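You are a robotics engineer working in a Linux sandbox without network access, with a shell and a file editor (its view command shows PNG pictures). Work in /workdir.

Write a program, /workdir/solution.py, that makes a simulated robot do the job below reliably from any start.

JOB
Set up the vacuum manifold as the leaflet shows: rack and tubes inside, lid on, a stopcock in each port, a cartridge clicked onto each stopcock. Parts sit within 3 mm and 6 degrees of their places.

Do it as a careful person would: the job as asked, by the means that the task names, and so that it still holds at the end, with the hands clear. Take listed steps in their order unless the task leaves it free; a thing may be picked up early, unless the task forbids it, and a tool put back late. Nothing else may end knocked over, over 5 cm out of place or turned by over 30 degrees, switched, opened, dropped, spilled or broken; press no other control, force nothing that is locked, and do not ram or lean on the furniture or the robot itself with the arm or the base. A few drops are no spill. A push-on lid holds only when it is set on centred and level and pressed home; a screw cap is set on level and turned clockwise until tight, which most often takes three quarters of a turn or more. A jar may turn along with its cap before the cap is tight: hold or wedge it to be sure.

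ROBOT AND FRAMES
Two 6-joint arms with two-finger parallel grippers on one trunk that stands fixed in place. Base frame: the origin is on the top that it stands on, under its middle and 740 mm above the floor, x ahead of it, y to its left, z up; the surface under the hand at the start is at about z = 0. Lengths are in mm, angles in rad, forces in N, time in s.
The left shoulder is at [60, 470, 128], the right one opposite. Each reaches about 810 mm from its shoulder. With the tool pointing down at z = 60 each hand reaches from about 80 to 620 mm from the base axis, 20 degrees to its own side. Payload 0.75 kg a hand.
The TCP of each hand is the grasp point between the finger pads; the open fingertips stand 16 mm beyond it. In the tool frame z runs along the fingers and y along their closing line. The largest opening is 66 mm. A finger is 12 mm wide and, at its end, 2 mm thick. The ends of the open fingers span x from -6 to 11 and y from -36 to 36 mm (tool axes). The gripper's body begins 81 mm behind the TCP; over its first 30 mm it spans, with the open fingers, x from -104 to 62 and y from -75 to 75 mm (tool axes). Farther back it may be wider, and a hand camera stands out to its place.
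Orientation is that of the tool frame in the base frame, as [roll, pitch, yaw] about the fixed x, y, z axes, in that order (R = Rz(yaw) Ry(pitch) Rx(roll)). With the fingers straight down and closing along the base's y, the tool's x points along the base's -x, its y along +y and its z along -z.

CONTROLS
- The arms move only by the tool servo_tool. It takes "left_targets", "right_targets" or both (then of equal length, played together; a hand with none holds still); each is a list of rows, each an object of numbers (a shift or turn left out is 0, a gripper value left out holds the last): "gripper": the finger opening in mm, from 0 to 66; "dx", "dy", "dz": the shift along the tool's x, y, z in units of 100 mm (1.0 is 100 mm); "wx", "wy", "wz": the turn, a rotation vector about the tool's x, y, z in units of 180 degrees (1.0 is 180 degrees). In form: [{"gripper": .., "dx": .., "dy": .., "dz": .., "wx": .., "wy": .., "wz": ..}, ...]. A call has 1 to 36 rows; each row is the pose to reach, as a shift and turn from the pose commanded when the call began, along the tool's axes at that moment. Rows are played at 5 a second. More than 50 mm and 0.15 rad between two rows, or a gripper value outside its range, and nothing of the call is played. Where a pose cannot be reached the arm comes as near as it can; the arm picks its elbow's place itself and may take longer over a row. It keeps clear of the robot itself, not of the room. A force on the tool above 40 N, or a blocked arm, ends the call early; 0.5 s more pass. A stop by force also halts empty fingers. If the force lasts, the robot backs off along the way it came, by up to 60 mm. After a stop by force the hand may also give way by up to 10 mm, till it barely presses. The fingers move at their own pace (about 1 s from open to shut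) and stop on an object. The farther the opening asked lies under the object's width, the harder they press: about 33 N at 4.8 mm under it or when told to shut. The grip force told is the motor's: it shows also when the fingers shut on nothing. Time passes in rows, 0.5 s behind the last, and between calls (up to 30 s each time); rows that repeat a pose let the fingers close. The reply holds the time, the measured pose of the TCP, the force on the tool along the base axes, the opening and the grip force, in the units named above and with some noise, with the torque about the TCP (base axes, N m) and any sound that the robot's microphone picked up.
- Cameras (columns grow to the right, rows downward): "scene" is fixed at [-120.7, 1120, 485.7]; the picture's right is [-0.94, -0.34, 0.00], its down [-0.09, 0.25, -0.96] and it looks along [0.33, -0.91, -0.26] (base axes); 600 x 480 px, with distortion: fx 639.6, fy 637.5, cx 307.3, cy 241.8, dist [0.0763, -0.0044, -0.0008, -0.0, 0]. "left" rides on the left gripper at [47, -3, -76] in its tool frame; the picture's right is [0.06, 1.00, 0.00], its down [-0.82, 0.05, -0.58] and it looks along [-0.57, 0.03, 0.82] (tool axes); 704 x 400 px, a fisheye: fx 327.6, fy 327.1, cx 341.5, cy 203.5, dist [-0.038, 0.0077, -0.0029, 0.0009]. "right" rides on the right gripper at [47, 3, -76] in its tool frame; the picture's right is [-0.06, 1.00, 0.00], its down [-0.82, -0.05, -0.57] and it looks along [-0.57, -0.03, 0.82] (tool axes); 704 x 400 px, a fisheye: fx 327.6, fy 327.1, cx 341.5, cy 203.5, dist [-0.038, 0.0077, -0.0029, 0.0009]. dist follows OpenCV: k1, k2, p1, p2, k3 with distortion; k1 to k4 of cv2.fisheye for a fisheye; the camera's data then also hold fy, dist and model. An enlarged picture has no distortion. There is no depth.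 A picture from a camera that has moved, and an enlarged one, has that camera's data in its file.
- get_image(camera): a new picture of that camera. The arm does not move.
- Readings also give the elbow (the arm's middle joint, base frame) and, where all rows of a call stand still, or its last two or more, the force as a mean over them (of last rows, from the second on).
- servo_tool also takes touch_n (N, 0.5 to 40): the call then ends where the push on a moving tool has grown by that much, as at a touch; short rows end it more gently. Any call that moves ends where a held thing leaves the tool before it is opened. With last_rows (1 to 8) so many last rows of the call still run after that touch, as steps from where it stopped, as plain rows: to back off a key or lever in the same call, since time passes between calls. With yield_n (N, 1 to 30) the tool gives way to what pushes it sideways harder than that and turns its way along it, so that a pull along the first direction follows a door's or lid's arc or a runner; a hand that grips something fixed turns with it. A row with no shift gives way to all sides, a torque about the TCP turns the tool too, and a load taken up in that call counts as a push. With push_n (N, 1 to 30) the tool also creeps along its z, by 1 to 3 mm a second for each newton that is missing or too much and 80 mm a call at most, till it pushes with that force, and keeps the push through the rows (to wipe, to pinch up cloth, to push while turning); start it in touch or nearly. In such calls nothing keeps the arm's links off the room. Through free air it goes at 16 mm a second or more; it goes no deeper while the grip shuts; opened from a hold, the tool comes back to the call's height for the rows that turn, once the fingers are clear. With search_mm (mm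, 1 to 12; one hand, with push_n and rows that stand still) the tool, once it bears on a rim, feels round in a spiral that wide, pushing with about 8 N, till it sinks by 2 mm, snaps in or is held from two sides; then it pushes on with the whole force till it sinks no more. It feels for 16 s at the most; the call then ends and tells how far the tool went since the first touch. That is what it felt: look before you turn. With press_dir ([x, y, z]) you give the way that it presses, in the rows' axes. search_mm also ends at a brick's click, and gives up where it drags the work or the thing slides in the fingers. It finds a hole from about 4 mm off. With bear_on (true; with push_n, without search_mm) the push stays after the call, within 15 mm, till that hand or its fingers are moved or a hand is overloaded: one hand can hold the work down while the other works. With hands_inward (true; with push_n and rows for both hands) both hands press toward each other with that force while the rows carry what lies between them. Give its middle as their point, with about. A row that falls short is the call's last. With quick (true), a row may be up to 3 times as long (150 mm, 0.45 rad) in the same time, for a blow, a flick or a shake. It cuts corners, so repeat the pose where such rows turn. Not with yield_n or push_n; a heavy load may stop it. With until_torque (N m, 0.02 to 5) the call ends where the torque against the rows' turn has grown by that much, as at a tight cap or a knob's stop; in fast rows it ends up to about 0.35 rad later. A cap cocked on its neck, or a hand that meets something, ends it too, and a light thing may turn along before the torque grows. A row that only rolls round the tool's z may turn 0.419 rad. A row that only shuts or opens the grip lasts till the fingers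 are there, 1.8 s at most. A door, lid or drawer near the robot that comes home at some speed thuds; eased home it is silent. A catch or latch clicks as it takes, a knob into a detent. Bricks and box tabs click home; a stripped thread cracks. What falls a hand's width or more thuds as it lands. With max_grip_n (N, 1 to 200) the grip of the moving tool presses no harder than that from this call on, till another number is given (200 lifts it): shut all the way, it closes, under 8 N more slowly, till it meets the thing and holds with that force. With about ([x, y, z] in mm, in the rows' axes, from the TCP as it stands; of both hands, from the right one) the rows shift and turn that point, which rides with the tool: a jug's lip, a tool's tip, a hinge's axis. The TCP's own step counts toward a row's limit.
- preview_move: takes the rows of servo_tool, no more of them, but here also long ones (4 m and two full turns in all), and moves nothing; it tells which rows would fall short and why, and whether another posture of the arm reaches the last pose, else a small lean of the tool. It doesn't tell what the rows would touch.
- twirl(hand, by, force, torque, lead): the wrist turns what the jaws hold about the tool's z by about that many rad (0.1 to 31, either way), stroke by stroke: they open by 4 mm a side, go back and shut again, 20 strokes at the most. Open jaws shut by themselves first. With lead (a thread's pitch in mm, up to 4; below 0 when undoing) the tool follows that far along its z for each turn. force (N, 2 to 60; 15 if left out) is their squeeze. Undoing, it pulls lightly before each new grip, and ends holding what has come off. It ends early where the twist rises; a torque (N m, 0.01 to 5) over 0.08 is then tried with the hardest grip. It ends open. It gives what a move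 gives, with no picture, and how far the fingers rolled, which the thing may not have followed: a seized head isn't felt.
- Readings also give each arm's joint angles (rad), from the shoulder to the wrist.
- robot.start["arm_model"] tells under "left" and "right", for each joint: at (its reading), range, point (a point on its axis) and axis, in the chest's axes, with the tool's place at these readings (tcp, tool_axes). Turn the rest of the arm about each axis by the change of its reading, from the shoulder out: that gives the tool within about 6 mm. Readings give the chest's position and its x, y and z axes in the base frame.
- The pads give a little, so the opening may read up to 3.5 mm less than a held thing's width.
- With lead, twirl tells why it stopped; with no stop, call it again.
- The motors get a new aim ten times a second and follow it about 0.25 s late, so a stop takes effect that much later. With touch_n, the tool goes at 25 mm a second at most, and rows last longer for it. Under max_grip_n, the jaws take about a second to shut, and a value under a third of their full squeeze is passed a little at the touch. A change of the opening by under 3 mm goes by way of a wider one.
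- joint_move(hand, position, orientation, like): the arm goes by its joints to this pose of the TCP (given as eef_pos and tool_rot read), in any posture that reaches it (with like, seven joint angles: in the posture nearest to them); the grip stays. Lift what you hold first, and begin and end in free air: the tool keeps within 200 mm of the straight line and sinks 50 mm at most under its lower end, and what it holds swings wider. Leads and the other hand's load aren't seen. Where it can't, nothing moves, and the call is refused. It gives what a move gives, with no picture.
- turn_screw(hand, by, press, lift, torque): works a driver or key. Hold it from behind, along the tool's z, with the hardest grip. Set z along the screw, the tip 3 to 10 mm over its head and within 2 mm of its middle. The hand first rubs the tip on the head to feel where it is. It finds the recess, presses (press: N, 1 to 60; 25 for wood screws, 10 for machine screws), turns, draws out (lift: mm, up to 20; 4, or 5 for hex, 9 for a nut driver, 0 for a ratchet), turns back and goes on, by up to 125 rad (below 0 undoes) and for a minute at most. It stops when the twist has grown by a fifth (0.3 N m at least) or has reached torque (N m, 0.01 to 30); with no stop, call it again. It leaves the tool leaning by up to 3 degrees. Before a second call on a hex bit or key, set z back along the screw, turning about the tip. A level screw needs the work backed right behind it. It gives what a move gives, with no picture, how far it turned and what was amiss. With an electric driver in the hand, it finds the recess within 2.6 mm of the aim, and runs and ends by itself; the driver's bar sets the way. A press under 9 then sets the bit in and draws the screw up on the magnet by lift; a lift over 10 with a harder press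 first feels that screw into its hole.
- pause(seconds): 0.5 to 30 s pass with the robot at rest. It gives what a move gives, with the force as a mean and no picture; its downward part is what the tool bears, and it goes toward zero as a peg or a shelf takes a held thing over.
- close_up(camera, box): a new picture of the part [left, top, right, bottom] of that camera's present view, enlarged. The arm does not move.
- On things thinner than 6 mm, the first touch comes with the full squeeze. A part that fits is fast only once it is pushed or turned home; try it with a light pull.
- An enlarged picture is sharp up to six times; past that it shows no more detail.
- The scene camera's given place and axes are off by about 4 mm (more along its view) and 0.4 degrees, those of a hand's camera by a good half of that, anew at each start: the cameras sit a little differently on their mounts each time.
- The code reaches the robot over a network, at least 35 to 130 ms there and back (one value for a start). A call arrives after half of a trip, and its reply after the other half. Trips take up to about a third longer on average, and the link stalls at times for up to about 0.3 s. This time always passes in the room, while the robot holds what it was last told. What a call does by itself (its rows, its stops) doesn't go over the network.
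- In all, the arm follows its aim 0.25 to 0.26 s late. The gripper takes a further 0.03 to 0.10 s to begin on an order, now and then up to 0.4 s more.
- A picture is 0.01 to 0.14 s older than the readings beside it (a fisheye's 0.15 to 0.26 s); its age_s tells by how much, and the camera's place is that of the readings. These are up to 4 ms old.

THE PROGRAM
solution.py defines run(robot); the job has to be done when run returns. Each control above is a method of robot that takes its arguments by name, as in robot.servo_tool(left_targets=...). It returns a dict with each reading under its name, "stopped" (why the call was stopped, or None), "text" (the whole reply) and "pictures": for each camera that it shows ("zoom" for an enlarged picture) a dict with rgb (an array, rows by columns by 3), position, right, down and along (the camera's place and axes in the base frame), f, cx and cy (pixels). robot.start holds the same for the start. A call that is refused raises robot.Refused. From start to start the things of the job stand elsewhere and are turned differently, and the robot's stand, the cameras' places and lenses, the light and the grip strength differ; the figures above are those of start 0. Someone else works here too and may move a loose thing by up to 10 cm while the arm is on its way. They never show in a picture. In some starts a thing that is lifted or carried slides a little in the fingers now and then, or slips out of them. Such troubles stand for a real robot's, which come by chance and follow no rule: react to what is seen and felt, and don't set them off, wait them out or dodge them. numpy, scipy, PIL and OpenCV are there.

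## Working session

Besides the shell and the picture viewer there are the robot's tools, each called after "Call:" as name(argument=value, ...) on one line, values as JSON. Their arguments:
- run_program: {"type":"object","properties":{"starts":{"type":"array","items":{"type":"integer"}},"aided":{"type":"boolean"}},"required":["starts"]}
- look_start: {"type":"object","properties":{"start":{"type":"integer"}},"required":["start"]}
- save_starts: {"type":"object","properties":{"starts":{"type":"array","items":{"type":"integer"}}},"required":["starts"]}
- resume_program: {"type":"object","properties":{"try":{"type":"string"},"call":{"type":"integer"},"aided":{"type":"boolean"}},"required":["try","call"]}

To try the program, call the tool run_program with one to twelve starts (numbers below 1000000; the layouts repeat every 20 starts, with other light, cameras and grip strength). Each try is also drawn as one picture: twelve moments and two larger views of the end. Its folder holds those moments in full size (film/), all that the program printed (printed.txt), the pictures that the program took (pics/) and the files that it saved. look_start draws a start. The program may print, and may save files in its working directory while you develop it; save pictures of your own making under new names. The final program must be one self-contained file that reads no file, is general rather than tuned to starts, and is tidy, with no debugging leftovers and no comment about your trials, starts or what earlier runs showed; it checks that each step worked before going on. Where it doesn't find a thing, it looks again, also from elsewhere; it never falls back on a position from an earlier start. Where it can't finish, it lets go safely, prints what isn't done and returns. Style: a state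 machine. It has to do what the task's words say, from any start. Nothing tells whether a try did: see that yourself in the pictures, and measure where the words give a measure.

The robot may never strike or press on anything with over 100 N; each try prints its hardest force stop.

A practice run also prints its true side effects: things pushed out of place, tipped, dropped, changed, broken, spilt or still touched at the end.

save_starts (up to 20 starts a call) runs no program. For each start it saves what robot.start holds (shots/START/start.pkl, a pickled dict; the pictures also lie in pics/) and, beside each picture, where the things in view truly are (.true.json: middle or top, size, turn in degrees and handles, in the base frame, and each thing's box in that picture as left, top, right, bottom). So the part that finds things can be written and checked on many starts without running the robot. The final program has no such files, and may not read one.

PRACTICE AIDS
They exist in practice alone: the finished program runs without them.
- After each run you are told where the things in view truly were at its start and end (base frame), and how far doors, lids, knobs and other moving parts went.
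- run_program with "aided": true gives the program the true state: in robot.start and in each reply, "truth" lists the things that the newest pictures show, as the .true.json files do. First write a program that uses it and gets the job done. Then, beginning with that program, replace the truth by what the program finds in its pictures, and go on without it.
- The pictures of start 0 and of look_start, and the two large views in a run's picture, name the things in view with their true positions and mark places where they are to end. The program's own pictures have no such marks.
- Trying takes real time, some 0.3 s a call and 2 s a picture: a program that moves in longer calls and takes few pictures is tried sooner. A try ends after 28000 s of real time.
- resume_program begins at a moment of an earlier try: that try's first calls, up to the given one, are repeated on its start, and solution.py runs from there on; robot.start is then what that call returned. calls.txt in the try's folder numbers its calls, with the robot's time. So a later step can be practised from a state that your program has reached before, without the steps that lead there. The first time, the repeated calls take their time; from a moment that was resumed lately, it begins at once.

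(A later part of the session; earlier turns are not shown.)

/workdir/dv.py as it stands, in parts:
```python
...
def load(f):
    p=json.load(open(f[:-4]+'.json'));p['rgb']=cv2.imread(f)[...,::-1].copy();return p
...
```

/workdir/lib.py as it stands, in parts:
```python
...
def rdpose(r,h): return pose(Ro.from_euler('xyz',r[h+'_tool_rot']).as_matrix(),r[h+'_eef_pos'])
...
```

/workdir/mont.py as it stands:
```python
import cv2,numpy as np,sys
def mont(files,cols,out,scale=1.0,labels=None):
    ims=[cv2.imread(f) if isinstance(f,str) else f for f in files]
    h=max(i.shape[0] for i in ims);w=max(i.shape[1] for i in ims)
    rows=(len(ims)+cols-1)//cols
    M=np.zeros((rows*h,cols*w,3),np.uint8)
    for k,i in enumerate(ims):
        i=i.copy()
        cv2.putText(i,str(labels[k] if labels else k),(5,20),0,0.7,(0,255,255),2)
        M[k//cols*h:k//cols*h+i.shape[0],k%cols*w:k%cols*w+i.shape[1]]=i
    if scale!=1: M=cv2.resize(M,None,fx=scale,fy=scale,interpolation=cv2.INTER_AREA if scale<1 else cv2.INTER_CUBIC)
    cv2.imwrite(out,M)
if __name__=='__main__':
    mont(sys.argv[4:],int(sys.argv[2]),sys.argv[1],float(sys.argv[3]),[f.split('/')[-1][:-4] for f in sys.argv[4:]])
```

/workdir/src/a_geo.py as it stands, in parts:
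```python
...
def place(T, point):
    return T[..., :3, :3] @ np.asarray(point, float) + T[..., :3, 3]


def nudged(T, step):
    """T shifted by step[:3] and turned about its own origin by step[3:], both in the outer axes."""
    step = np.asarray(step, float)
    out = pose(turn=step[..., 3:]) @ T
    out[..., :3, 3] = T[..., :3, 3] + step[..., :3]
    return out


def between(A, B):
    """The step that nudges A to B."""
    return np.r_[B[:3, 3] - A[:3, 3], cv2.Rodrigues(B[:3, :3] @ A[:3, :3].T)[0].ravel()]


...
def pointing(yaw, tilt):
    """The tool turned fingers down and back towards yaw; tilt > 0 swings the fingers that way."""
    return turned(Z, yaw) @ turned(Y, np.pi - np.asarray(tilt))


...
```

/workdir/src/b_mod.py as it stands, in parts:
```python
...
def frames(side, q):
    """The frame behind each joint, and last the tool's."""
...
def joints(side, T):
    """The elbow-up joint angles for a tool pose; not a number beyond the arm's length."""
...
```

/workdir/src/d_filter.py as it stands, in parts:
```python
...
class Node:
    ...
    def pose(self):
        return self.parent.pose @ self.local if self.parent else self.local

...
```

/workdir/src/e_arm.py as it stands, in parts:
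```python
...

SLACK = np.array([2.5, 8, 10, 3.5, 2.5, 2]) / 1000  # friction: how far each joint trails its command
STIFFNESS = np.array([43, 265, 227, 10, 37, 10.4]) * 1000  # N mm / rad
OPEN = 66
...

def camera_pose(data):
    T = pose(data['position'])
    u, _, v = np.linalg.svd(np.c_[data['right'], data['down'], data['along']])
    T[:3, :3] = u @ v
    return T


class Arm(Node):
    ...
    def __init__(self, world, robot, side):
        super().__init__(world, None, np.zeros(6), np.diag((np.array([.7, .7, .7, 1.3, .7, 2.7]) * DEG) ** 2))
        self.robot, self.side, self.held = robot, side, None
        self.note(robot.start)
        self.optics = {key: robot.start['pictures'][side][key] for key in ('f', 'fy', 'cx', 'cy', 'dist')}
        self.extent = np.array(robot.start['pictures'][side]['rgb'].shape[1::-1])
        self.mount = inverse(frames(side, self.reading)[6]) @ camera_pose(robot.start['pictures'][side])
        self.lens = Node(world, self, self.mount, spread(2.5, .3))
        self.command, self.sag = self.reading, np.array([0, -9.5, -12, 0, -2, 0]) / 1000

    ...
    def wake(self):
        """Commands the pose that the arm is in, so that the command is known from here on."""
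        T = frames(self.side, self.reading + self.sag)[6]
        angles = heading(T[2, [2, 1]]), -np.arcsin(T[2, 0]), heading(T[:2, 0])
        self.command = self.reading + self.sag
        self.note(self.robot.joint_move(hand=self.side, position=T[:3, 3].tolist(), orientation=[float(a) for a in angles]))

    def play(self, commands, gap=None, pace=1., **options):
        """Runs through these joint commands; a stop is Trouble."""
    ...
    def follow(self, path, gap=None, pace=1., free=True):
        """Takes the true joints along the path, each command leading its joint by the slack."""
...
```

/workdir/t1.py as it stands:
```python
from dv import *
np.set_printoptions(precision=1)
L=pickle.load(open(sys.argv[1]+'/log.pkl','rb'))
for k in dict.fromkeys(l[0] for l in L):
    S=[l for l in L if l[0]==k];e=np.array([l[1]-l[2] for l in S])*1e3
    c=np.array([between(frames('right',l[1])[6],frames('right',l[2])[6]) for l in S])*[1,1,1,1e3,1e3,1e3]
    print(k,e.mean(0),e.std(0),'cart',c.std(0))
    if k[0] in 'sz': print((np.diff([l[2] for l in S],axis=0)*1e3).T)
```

```bash
cd /workdir; python3 t1.py runs/012_start41
```

```text
plain [ 5.2 -1.2 -1.5  4.4  2.4  5.5] [1.8 2.6 3.  1.6 3.4 3.4] cart [0.7 0.4 0.6 1.7 2.5 2.4]
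hold [ 5.3 -3.3 -1.6  3.5  0.1  4.2] [2.7 2.4 2.8 1.8 3.2 2.2] cart [0.7 0.8 0.8 2.1 3.5 1.7]
taper [ 7.3 -3.2 -4.2  2.7  2.6  6.1] [1.4 1.6 1.7 1.7 2.7 1.8] cart [0.5 0.4 0.5 1.8 3.3 1.1]
touch [ 8.8 -3.7 -0.7  2.1  1.5  6.4] [1.9 2.6 3.2 1.9 2.7 1.9] cart [0.5 0.8 0.8 1.9 1.7 0.8]
jm [ 2.8 -1.6 -0.8  4.5  4.2  4.2] [1.8 1.8 2.1 1.7 2.6 2.7] cart [0.2 0.3 0.2 1.3 2.5 1.7]
s2e-05 [ 4.1 -4.6 -6.7  3.3 -0.1  2.1] [0.3 1.5 0.5 0.7 1.9 0.6] cart [0.3 0.1 0.5 1.  3.5 0.5]
[[-1.   0.1 -0.1 -0.1  0.   0.1 -0.1  0.   0.3  0.1  0.   0. ]
 [ 4.1 -0.3  1.3 -0.4  0.  -0.3  1.3  0.   0.2 -0.3  0.   0. ]
 [-0.1  0.6 -0.   0.5  0.   0.6 -1.1  0.   0.2  0.3  0.3  0.3]
 [ 2.4  0.   0.1 -0.   0.   0.   0.1  0.   0.   0.  -0.  -0. ]
 [ 4.8 -0.4  1.7 -0.   0.  -0.4  1.7  0.  -0.3 -0.  -0.3 -0.3]
 [-1.1  0.1 -0.1 -0.1  0.   0.1 -1.1  0.   0.3  0.1  0.   0. ]]
s0.0001 [ 2.5 -1.6 -5.1  4.2  4.7  0.4] [0.4 0.6 1.3 0.5 0.9 0.9] cart [0.2 0.1 0.5 0.5 1.5 0.5]
[[-1.1  0.1  0.1  0.1  0.1  0.4  0.2  0.3  0.1  0.   0.1  0.6]
 [ 2.  -0.3 -0.3  1.  -0.3 -0.1  0.8 -0.6 -0.3  0.   1.  -0.3]
 [ 1.5  0.9  0.9 -0.8  0.6  1.1 -0.2  0.6  0.6  0.3 -0.8  0.9]
 [ 2.2  0.   0.   0.1  0.   0.   0.1  0.   0.  -0.   0.1 -0.1]
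 [ 1.4 -0.7 -0.7  1.7 -0.4 -1.   0.4 -0.  -0.4 -0.3  1.7 -2.7]
 [-2.3  0.1  0.1  0.1  0.1  0.4  1.2  0.3  0.1  0.  -0.9  1.6]]
s0.0005 [-0.2 -4.2 -2.8  5.3  0.8 -3. ] [1.6 1.3 2.4 1.7 2.5 2.6] cart [0.4 0.4 0.8 2.  2.2 1.5]
[[-0.1  0.4  0.4 -0.1  2.6  2.3  1.5 -0.1  0.1  0.3 -0.5  0.8]
 [ 0.8  1.6 -0.1 -0.9 -0.4  4.9 -0.3  1.3 -0.3  0.2 -0.5 -0.6]
 [ 2.2  1.6  0.5  3.6  1.5  0.1  0.6 -0.8  0.6  0.2  3.2  0.7]
 [ 2.2  0.2  0.  -0.1  0.   0.6  0.   0.1  0.   0.   0.1  7.3]
 [ 1.   0.8 -0.3 -4.7 -1.   5.  -0.4  1.4 -0.4 -0.3 -1.7  1.5]
 [ 1.8  2.4  1.4 -0.   1.6  3.2  1.5 -0.1  0.1  0.3  0.5 -0.6]]
s0.0015 [ 0.3 -3.6 -1.   3.1 -0.2 -1.4] [1.6 1.7 1.4 1.7 2.  2.1] cart [0.3 0.5 0.7 2.  2.4 1.9]
[[ 6.  -0.9  0.7  0.7  1.4 -0.   0.6  4.6  1.   1.7  0.1  1. ]
 [ 3.6  5.5  0.5  2.2  0.1  0.1  1.6 -0.5  2.1  3.9 -0.2  2.1]
 [ 1.8  0.4  2.5  0.7  0.2  3.2  1.4  0.2  0.6 -0.6  2.9  2.2]
 [-0.5  1.4  0.1  0.6  7.3  0.1  0.4 -0.8  1.5  5.7  0.1  0.3]
 [ 3.6  2.  -1.   6.   1.2 -2.4  3.   1.3  4.2  4.3 -1.7 -0.3]
 [10.  -1.   0.7  2.7  1.2 -0.1  0.6  4.6  2.   2.5  0.1 -0.1]]
zero [ 1.9 -5.2  1.6  1.5 -1.5  5.4] [0.5 0.5 1.6 0.6 0.8 0.5] cart [0.4 0.1 0.5 0.5 2.  0. ]
[[-0.5  0.1  0.1  0.1  0.7  0.1 -0.1  0.1  0.1  0.1]
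 [ 0.8 -0.3  0.4 -0.3  0.  -0.3  1.3 -0.3 -0.3 -1. ]
 [ 0.4  1.  -0.1  1.   0.6  1.  -1.1  0.6  0.6  1.4]
 [ 2.2  0.   0.   0.   0.   0.   0.1  0.   0.   0. ]
 [ 2.6 -0.7  0.7 -0.7 -0.7 -0.7  1.8 -0.4 -0.4 -0.4]
 [-0.6  0.1  0.1  0.1  0.7  0.1 -0.1  0.1  0.1  0.1]]
```

```bash
cd /workdir; cat > solution.py <<'EOF'
import sys; sys.path.insert(0,'/workdir')
from dv import *
class W: pass
def run(robot):
    w=W();w.P=np.zeros((0,0));w.nodes=[];w.things=[];w.blind=0
    a=Arm(w,robot,'right');a.wake();log=[]
    q=joints('right',pose((350,-330,220))@pointing(.4,0));a.follow([q]);sg=np.ones(6)
    def rec(k): log.append((k,a.command.copy(),a.reading.copy(),a.force))
    T=frames('right',q)[6];t=time.time()
    for name,d,ss in (('t',np.array([.6,.5,-.6,0,0,0]),(.04,.09,.14,.19,.28,.45)),('r',np.array([0,0,0,.7,.7,0]),(.0004,.0009,.0018,.004))):
      for st in ss:
        big=12 if name=='t' else .06
        a.play([joints('right',nudged(T,-d*big))]);a.play([q]*3);rec(f'{name}{st}')
        for i in range(7):
            a.play([joints('right',nudged(T,d*st*(i*12+j))) for j in list(range(1,13))+[12]]);rec(f'{name}{st}')
    print(time.time()-t)
    pickle.dump(log,open('log.pkl','wb'))
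EOF
cat > t1.py <<'EOF'
from dv import *
np.set_printoptions(precision=1)
L=pickle.load(open(sys.argv[1]+'/log.pkl','rb'))
for k in dict.fromkeys(l[0] for l in L):
    S=[l for l in L if l[0]==k];e=np.array([l[1]-l[2] for l in S])*1e3
    c=np.array([between(frames('right',l[1])[6],frames('right',l[2])[6]) for l in S])*[1,1,1,1e3,1e3,1e3]
    print(k,'cart',c[1:].std(0),c[:,0],c[:,1],c[:,4])
EOF
```

```text
(no output)
```

Call:
run_program(starts=[41])

```text
start 41: the program ran to its end; ended at 251 s after 92 calls; force stops 0; side effects: none; picture: runs/013_start41/film.png
truly, at the start (base frame, mm): vacuum tank middle [334.0, -5.0, 61.0], turned -87.0 degrees; collection rack middle [155.0, 2.0, 48.0], turned -78.0 degrees; collection tube middle [363.0, 332.0, 49.0], turned -89.0 degrees; collection tube middle [364.0, 270.0, 49.0], turned -89.0 degrees; collection tube middle [365.0, 208.0, 49.0], turned -89.0 degrees; collection tube middle [448.0, 333.0, 49.0], turned -89.0 degrees; collection tube middle [449.0, 271.0, 49.0], turned -89.0 degrees; collection tube middle [450.0, 209.0, 49.0], turned -89.0 degrees; manifold lid middle [245.0, -280.0, 24.0], turned -90.0 degrees; stopcock middle [451.0, 46.0, 19.0], turned -142.0 degrees; stopcock middle [76.0, -149.0, 19.0], turned 59.0 degrees; stopcock middle [447.0, -127.0, 19.0], turned 83.0 degrees; stopcock middle [241.0, -36.0, 19.0], turned 27.0 degrees; stopcock middle [321.0, -284.0, 23.0], turned 68.0 degrees; stopcock middle [485.0, -334.0, 23.0], turned -62.0 degrees; extraction cartridge middle [446.0, 109.0, 9.0], turned -85.0 degrees
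truly, at the end (base frame, mm): vacuum tank middle [334.0, -5.0, 61.0], turned -87.0 degrees; collection rack middle [155.0, 2.0, 48.0], turned -78.0 degrees; collection tube middle [363.0, 332.0, 49.0], turned -89.0 degrees; collection tube middle [364.0, 270.0, 49.0], turned -89.0 degrees; collection tube middle [365.0, 208.0, 49.0], turned -89.0 degrees; collection tube middle [448.0, 333.0, 49.0], turned -89.0 degrees; collection tube middle [449.0, 271.0, 49.0], turned -89.0 degrees; collection tube middle [450.0, 209.0, 49.0], turned -89.0 degrees; manifold lid middle [245.0, -280.0, 24.0], turned -90.0 degrees; stopcock middle [451.0, 46.0, 19.0], turned -142.0 degrees; stopcock middle [76.0, -149.0, 19.0], turned 59.0 degrees; stopcock middle [447.0, -127.0, 19.0], turned 83.0 degrees; stopcock middle [241.0, -36.0, 19.0], turned 27.0 degrees; stopcock middle [321.0, -284.0, 23.0], turned 68.0 degrees; stopcock middle [485.0, -334.0, 23.0], turned -62.0 degrees; extraction cartridge middle [446.0, 109.0, 9.0], turned -85.0 degrees
282.64349341392517
```

```bash
cd /workdir; python3 t1.py runs/013_start41
```

```text
t0.04 cart [0.2 0.1 0.3 0.6 1.  1. ] [-2.6 -1.7 -1.5 -1.9 -1.6 -1.3 -1.4 -1. ] [-2.  -1.6 -1.4 -1.6 -1.7 -1.6 -1.7 -1.7] [12.7 12.2 10.4 12.2 13.1 10.8 12.7 10.8]
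t0.09 cart [0.4 0.2 0.3 0.4 1.1 0.5] [-0.2 -0.3 -1.  -1.1 -1.2 -1.3 -1.3 -1.8] [-2.  -2.2 -2.5 -2.5 -2.9 -2.4 -2.6 -3. ] [ 9.4 11.2 13.1 11.2 11.2 14.  10.9 10.9]
t0.14 cart [0.2 0.3 0.6 1.5 2.2 0.7] [-0.5 -1.3 -1.2 -1.2 -1.5 -1.5 -1.6 -1.7] [-1.6 -2.2 -2.4 -2.1 -2.8 -2.8 -2.3 -2.9] [11.3 11.3 14.1 14.1 12.3 14.1 18.7 15. ]
t0.19 cart [0.3 0.5 0.4 0.7 1.8 0.9] [-1.  -1.7 -2.  -1.5 -1.7 -2.1 -2.2 -2. ] [-1.  -1.7 -2.4 -2.2 -2.9 -3.1 -3.3 -3.1] [ 9.9 15.  15.  14.1 15.  18.7 18.7 16.9]
t0.28 cart [0.5 0.3 0.6 0.9 2.1 0.5] [-0.8 -1.  -1.7 -2.1 -2.  -2.2 -2.4 -2.9] [-1.9 -2.6 -2.9 -3.  -3.1 -3.1 -2.8 -3.6] [10.9 12.3 16.9 15.  15.  18.7 16.9 18.7]
t0.45 cart [0.5 0.4 0.5 0.8 1.8 0.9] [-1.  -1.2 -2.5 -2.  -2.2 -2.5 -2.7 -3. ] [-2.1 -2.7 -2.9 -3.7 -3.2 -3.6 -3.6 -3.3] [12.3 15.  18.7 18.7 20.6 16.9 20.6 18.7]
r0.0004 cart [0.4 0.3 0.4 2.  3.3 1. ] [-2.8 -2.6 -2.7 -1.8 -1.6 -1.9 -2.1 -2.3] [-0.2 -0.9 -0.6 -0.3 -1.1 -0.8 -0.3 -0.5] [17.9 16.4 21.3 15.2 14.9 13.2 12.5 21.3]
r0.0009 cart [0.3 0.2 0.3 1.9 2.4 1.3] [-1.6 -3.3 -2.7 -2.7 -2.5 -2.5 -3.  -2.8] [-0.2 -0.5 -1.1 -0.5 -1.  -0.5 -0.8 -0.5] [13.1 21.3 16.3 12.9 16.1 16.  18.4 18.5]
r0.0018 cart [0.1 0.2 0.5 1.9 2.7 2.3] [-1.9 -2.8 -2.9 -3.  -2.7 -3.  -2.6 -2.8] [-0.5 -0.7 -0.9 -1.  -0.4 -1.  -0.9 -0.9] [15.4 14.9 17.4 23.  21.8 20.5 17.  17.7]
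r0.004 cart [0.4 0.3 0.3 2.7 1.7 1.6] [-1.  -3.  -3.  -3.5 -3.5 -3.5 -3.5 -2.3] [-0.2 -0.3 -0.1 -0.8 -0.1 -0.7 -0.9 -0.7] [12.6 13.8 18.6 15.5 17.6 18.8 17.  18.5]
```

```bash
cd /workdir; cat > t1.py <<'EOF'
from dv import *
np.set_printoptions(precision=2)
def feats(h,q):
    F=frames(h,q);ax=np.einsum('nij,nj->ni',F[:6,:3,:3],AXES)
    # torque of unit weights at elbow, wrist, hand
    P=[F[2,:3,3],F[3,:3,3],place(F[6],[-10,0,-120])]
    return np.array([[(np.cross(p-F[j,:3,3],-Z)@ax[j])*(j<n) for p,n in zip(P,(2,3,6))] for j in range(6)])/100
R=[[] for j in range(6)]
for ir,run in enumerate(('008_start1','008_start2','008_start21')):
    L=pickle.load(open(f'runs/{run}/log.pkl','rb'))
    for h in SHOULDERS:
        p=None
        for l in L:
            q=joints(h,lib.rdpose(l,h));qc=joints(h,l['cmd'][h])
            if p is not None and q[4]>.5 and np.isfinite(qc).all():
                f=feats(h,q)
                for j in range(6):
                    if abs(q[j]-p[j])>.006: R[j].append([(qc-q)[j]*1e3,np.sign(q[j]-p[j]),*f[j],ir*2+(h=='left'),abs(q[j]-p[j])])
            p=q
for j in range(6):
    D=np.array(R[j]);e,s,f=D[:,0],D[:,1],D[:,2:5];g=f@[1,1,1]
    A=np.c_[np.ones(len(e)),s,f,s*np.abs(g)];k=np.abs(e)<40
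    x=np.linalg.lstsq(A[k],e[k],rcond=1e-6)[0];r=e-A@x;print(j,len(e),x,'rms',r[k].std().round(2),'mad',(1.48*np.median(np.abs(r))).round(2),'per arm b',np.array([r[D[:,5]==i].mean() for i in range(6)]),'d',np.array([(r*s)[D[:,5]==i].mean() for i in range(6)]),'big',(r*s)[D[:,6]>.06].mean().round(1))
EOF
python3 t1.py
```

```text
0 422 [0.06 3.63 0.   0.   0.   0.  ] rms 3.0 mad 2.49 per arm b [ 1.07 -0.14  0.38 -0.44 -0.76 -0.17] d [-0.97 -0.16  0.01  0.8  -0.54  0.93] big 0.3
1 351 [133.42   2.23  42.42 -43.34  -4.55   0.88] rms 2.97 mad 2.83 per arm b [-0.85  1.39 -1.43  0.24 -0.74  1.12] d [ 0.19 -0.27  0.33 -0.07  0.19 -0.15] big -0.1
2 351 [-209.08  -11.26    0.     67.64   -0.84    3.09] rms 4.23 mad 3.99 per arm b [-0.6  -1.06  0.56  1.18  0.27 -0.59] d [ 0.47 -0.19 -0.17 -2.15  1.09  1.23] big 0.4
3 435 [ -0.74   1.63   0.     0.   -10.25   3.23] rms 3.92 mad 2.89 per arm b [ 0.27 -1.18  1.25 -0.27  1.88 -1.8 ] d [ 0.33 -0.22 -0.33  0.26 -0.58  0.5 ] big 1.5
4 432 [ 0.1   0.31  0.    0.   -6.15  3.78] rms 4.07 mad 3.69 per arm b [ 0.96 -0.05  0.22 -0.71 -0.45  0.05] d [-0.32  0.07 -0.48 -0.28  0.24  0.81] big -0.5
5 414 [   0.59    3.74    0.      0.   -147.72  -38.3 ] rms 5.17 mad 3.85 per arm b [ 1.08 -0.28  0.88 -0.42 -1.81  0.46] d [-1.07 -0.46 -0.28  0.81  0.08  1.03] big 2.1
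```

```bash
cd /workdir; python3 - <<'EOF'
s=open('t1.py').read()
s=s.replace("g=f@[1,1,1]","g=f@[1,.8,.9]").replace("np.c_[np.ones(len(e)),s,f,s*np.abs(g)]","np.c_[g,s,s*np.abs(g)]").replace("print(j,len(e),x,","print(j,len(e),np.percentile(g,[5,95]),x,")
exec(s)
EOF
```

```text
0 422 [0. 0.] [0.   3.63 0.  ] rms 3.0 mad 2.49 per arm b [ 1.13 -0.08  0.43 -0.39 -0.7  -0.11] d [-0.98 -0.15 -0.    0.81 -0.55  0.94] big 0.3
1 351 [ 2.52 10.37] [-1.98  2.57  0.99] rms 3.05 mad 3.2 per arm b [-0.85  1.41 -1.37  0.29 -0.73  1.11] d [ 0.17 -0.27  0.33 -0.06  0.21 -0.14] big -0.1
2 351 [5.13 5.61] [-1.94 -6.04  2.64] rms 4.44 mad 3.98 per arm b [-0.5  -1.1   0.57  1.18  0.27 -0.58] d [ 0.44 -0.26 -0.26 -2.16  1.19  1.34] big 0.3
3 435 [-0.35  0.37] [-11.4    1.73   3.62] rms 3.92 mad 2.9 per arm b [-0.45 -1.9   0.53 -1.    1.16 -2.52] d [ 0.37 -0.22 -0.34  0.23 -0.55  0.47] big 1.3
4 432 [0.05 0.56] [-6.54  0.31  4.2 ] rms 4.07 mad 3.73 per arm b [ 1.   -0.01  0.26 -0.68 -0.41  0.09] d [-0.32  0.07 -0.48 -0.28  0.24  0.8 ] big -0.5
5 414 [-0.  0.] [-189.07    3.77  -62.5 ] rms 5.17 mad 4.01 per arm b [ 1.65  0.31  1.46  0.17 -1.24  1.05] d [-1.1  -0.42 -0.36  0.87  0.01  1.12] big 2.0
```

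```bash
cd /workdir; python3 - <<'EOF'
s=open('src/e_arm.py').read()
s=s.replace('''SLACK = np.array([2.5, 8, 10, 3.5, 2.5, 2]) / 1000  # friction: how far each joint trails its command
''','''SLACK = np.array([3.3, 2.6, 3, 1.8, .8, 3.3]) / 1000  # friction: how far each joint trails its command, unloaded
''')
s=s.replace('''def camera_pose(data):''','''def sag(side, q):
    """How far each joint's command has to lie off it to bear the arm's own weight."""
    F = frames(side, q)
    lumps = (F[2, :3, 3], 1, 2), (F[3, :3, 3], .8, 3), (place(F[6], (-10, 0, -120)), .9, 6)
    moment = sum(mass * np.cross(at - F[:6, :3, 3], Z) * (np.arange(6) < borne)[:, None] for at, mass, borne in lumps)
    return np.einsum('nij,nj,ni->n', F[:6, :3, :3], AXES, moment) * (0, 2, 2, 11, 6.5, 0) * 1e-5


def camera_pose(data):''')
s=s.replace("self.command, self.sag = self.reading, np.array([0, -9.5, -12, 0, -2, 0]) / 1000","self.command, self.trim = self.reading + sag(side, self.reading), np.zeros(6)")
s=s.replace('''        T = frames(self.side, self.reading + self.sag)[6]
''','''        T = frames(self.side, self.command)[6]
''').replace('''        self.command = self.reading + self.sag
''','')
open('src/e_arm.py','w').write(s)
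EOF
python3 mont.py v/a.png 8 0.33 runs/011_start{40,42,46,48}/pics/*zoom.png; ls runs/011_start40/pics; cat runs/011_start40/pics/0*zoom.json | head -c 400
```

```text
000_left.json
000_left.png
000_right.json
000_right.png
000_scene.json
000_scene.png
007_zoom.json
007_zoom.png
010_zoom.json
010_zoom.png
012_zoom.json
012_zoom.png
016_zoom.json
016_zoom.png
019_zoom.json
019_zoom.png
021_zoom.json
021_zoom.png
024_zoom.json
024_zoom.png
026_zoom.json
026_zoom.png
{"position": [311.7, 491.8, 474.9], "right": [-0.9833, -0.1753, 0.0477], "down": [-0.1811, 0.9666, -0.1815], "along": [-0.0144, -0.1871, -0.9823], "f": 402.6, "cx": 350.6, "cy": 360.7, "age_s": 0.173}{"position": [379.1, 209.0, 466.8], "right": [-0.9252, 0.3768, 0.0468], "down": [0.3589, 0.9081, -0.2157], "along": [-0.1238, -0.1827, -0.9754], "f": 402.6, "cx": 350.6, "cy": 360.7, "age_s": 0.163}{"
```

View /workdir/v/a.png

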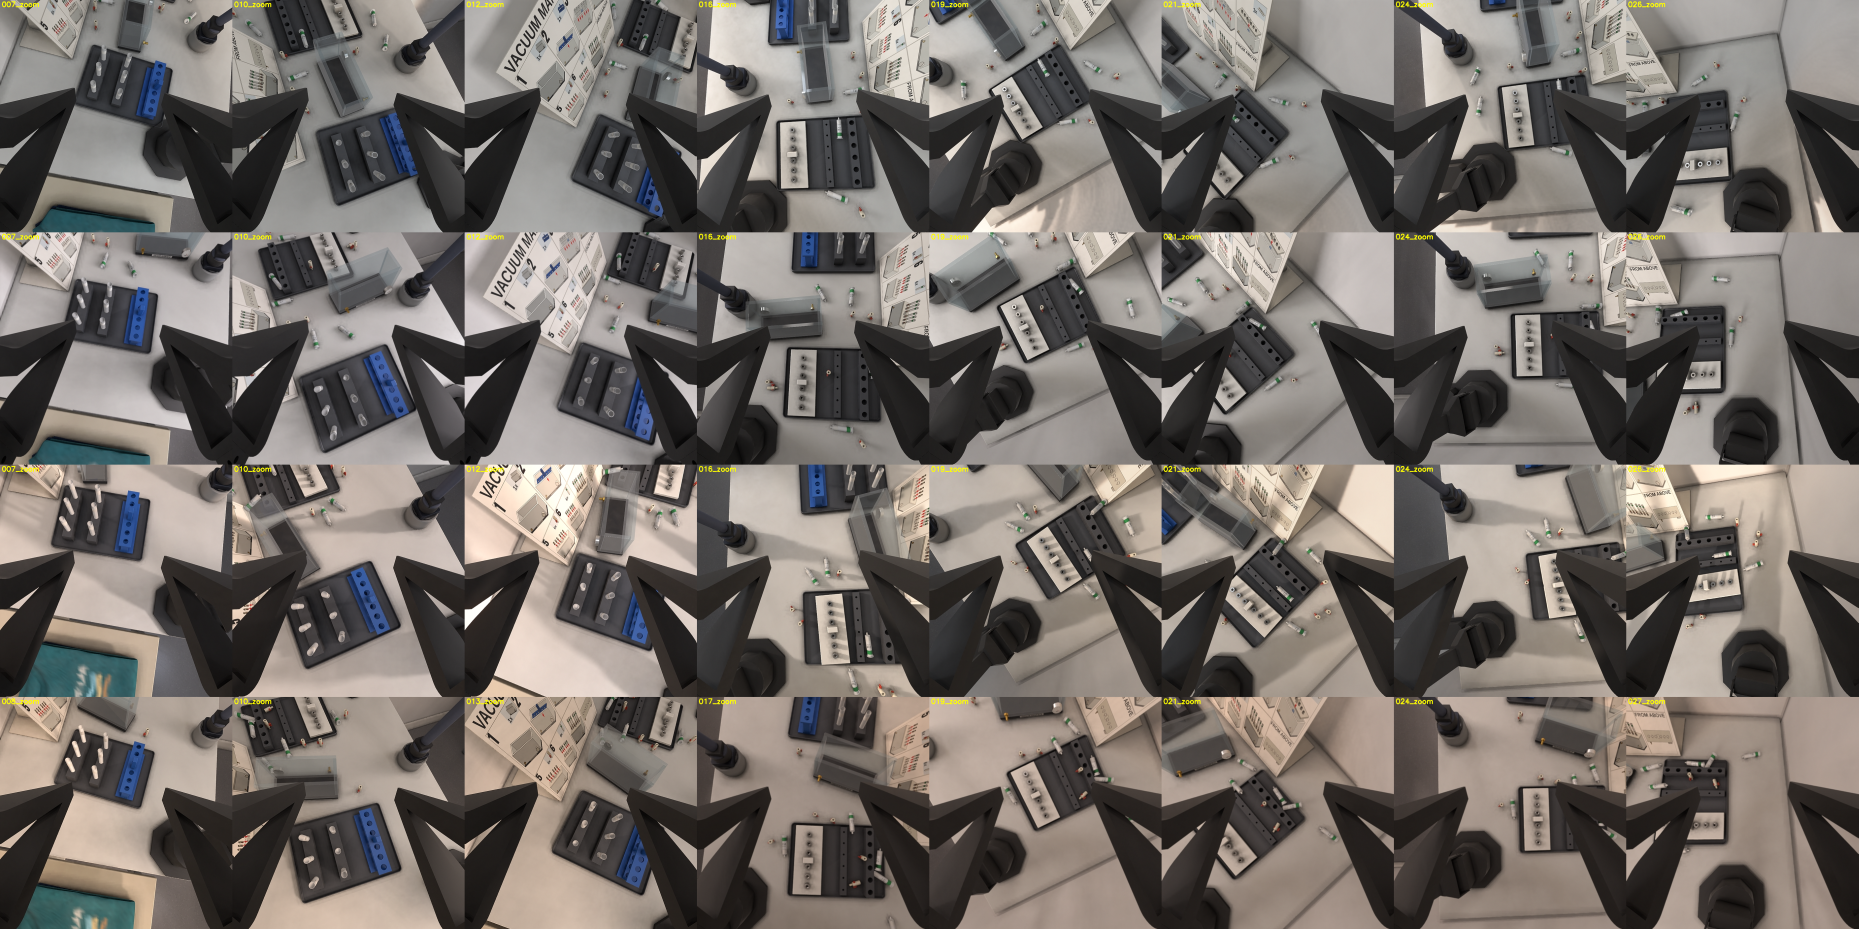

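```bash
cd /workdir; python3 mont.py v/a.png 2 1.1 runs/011_start42/pics/{007,010,012,016}_zoom.png
```

```text
(no output)
```

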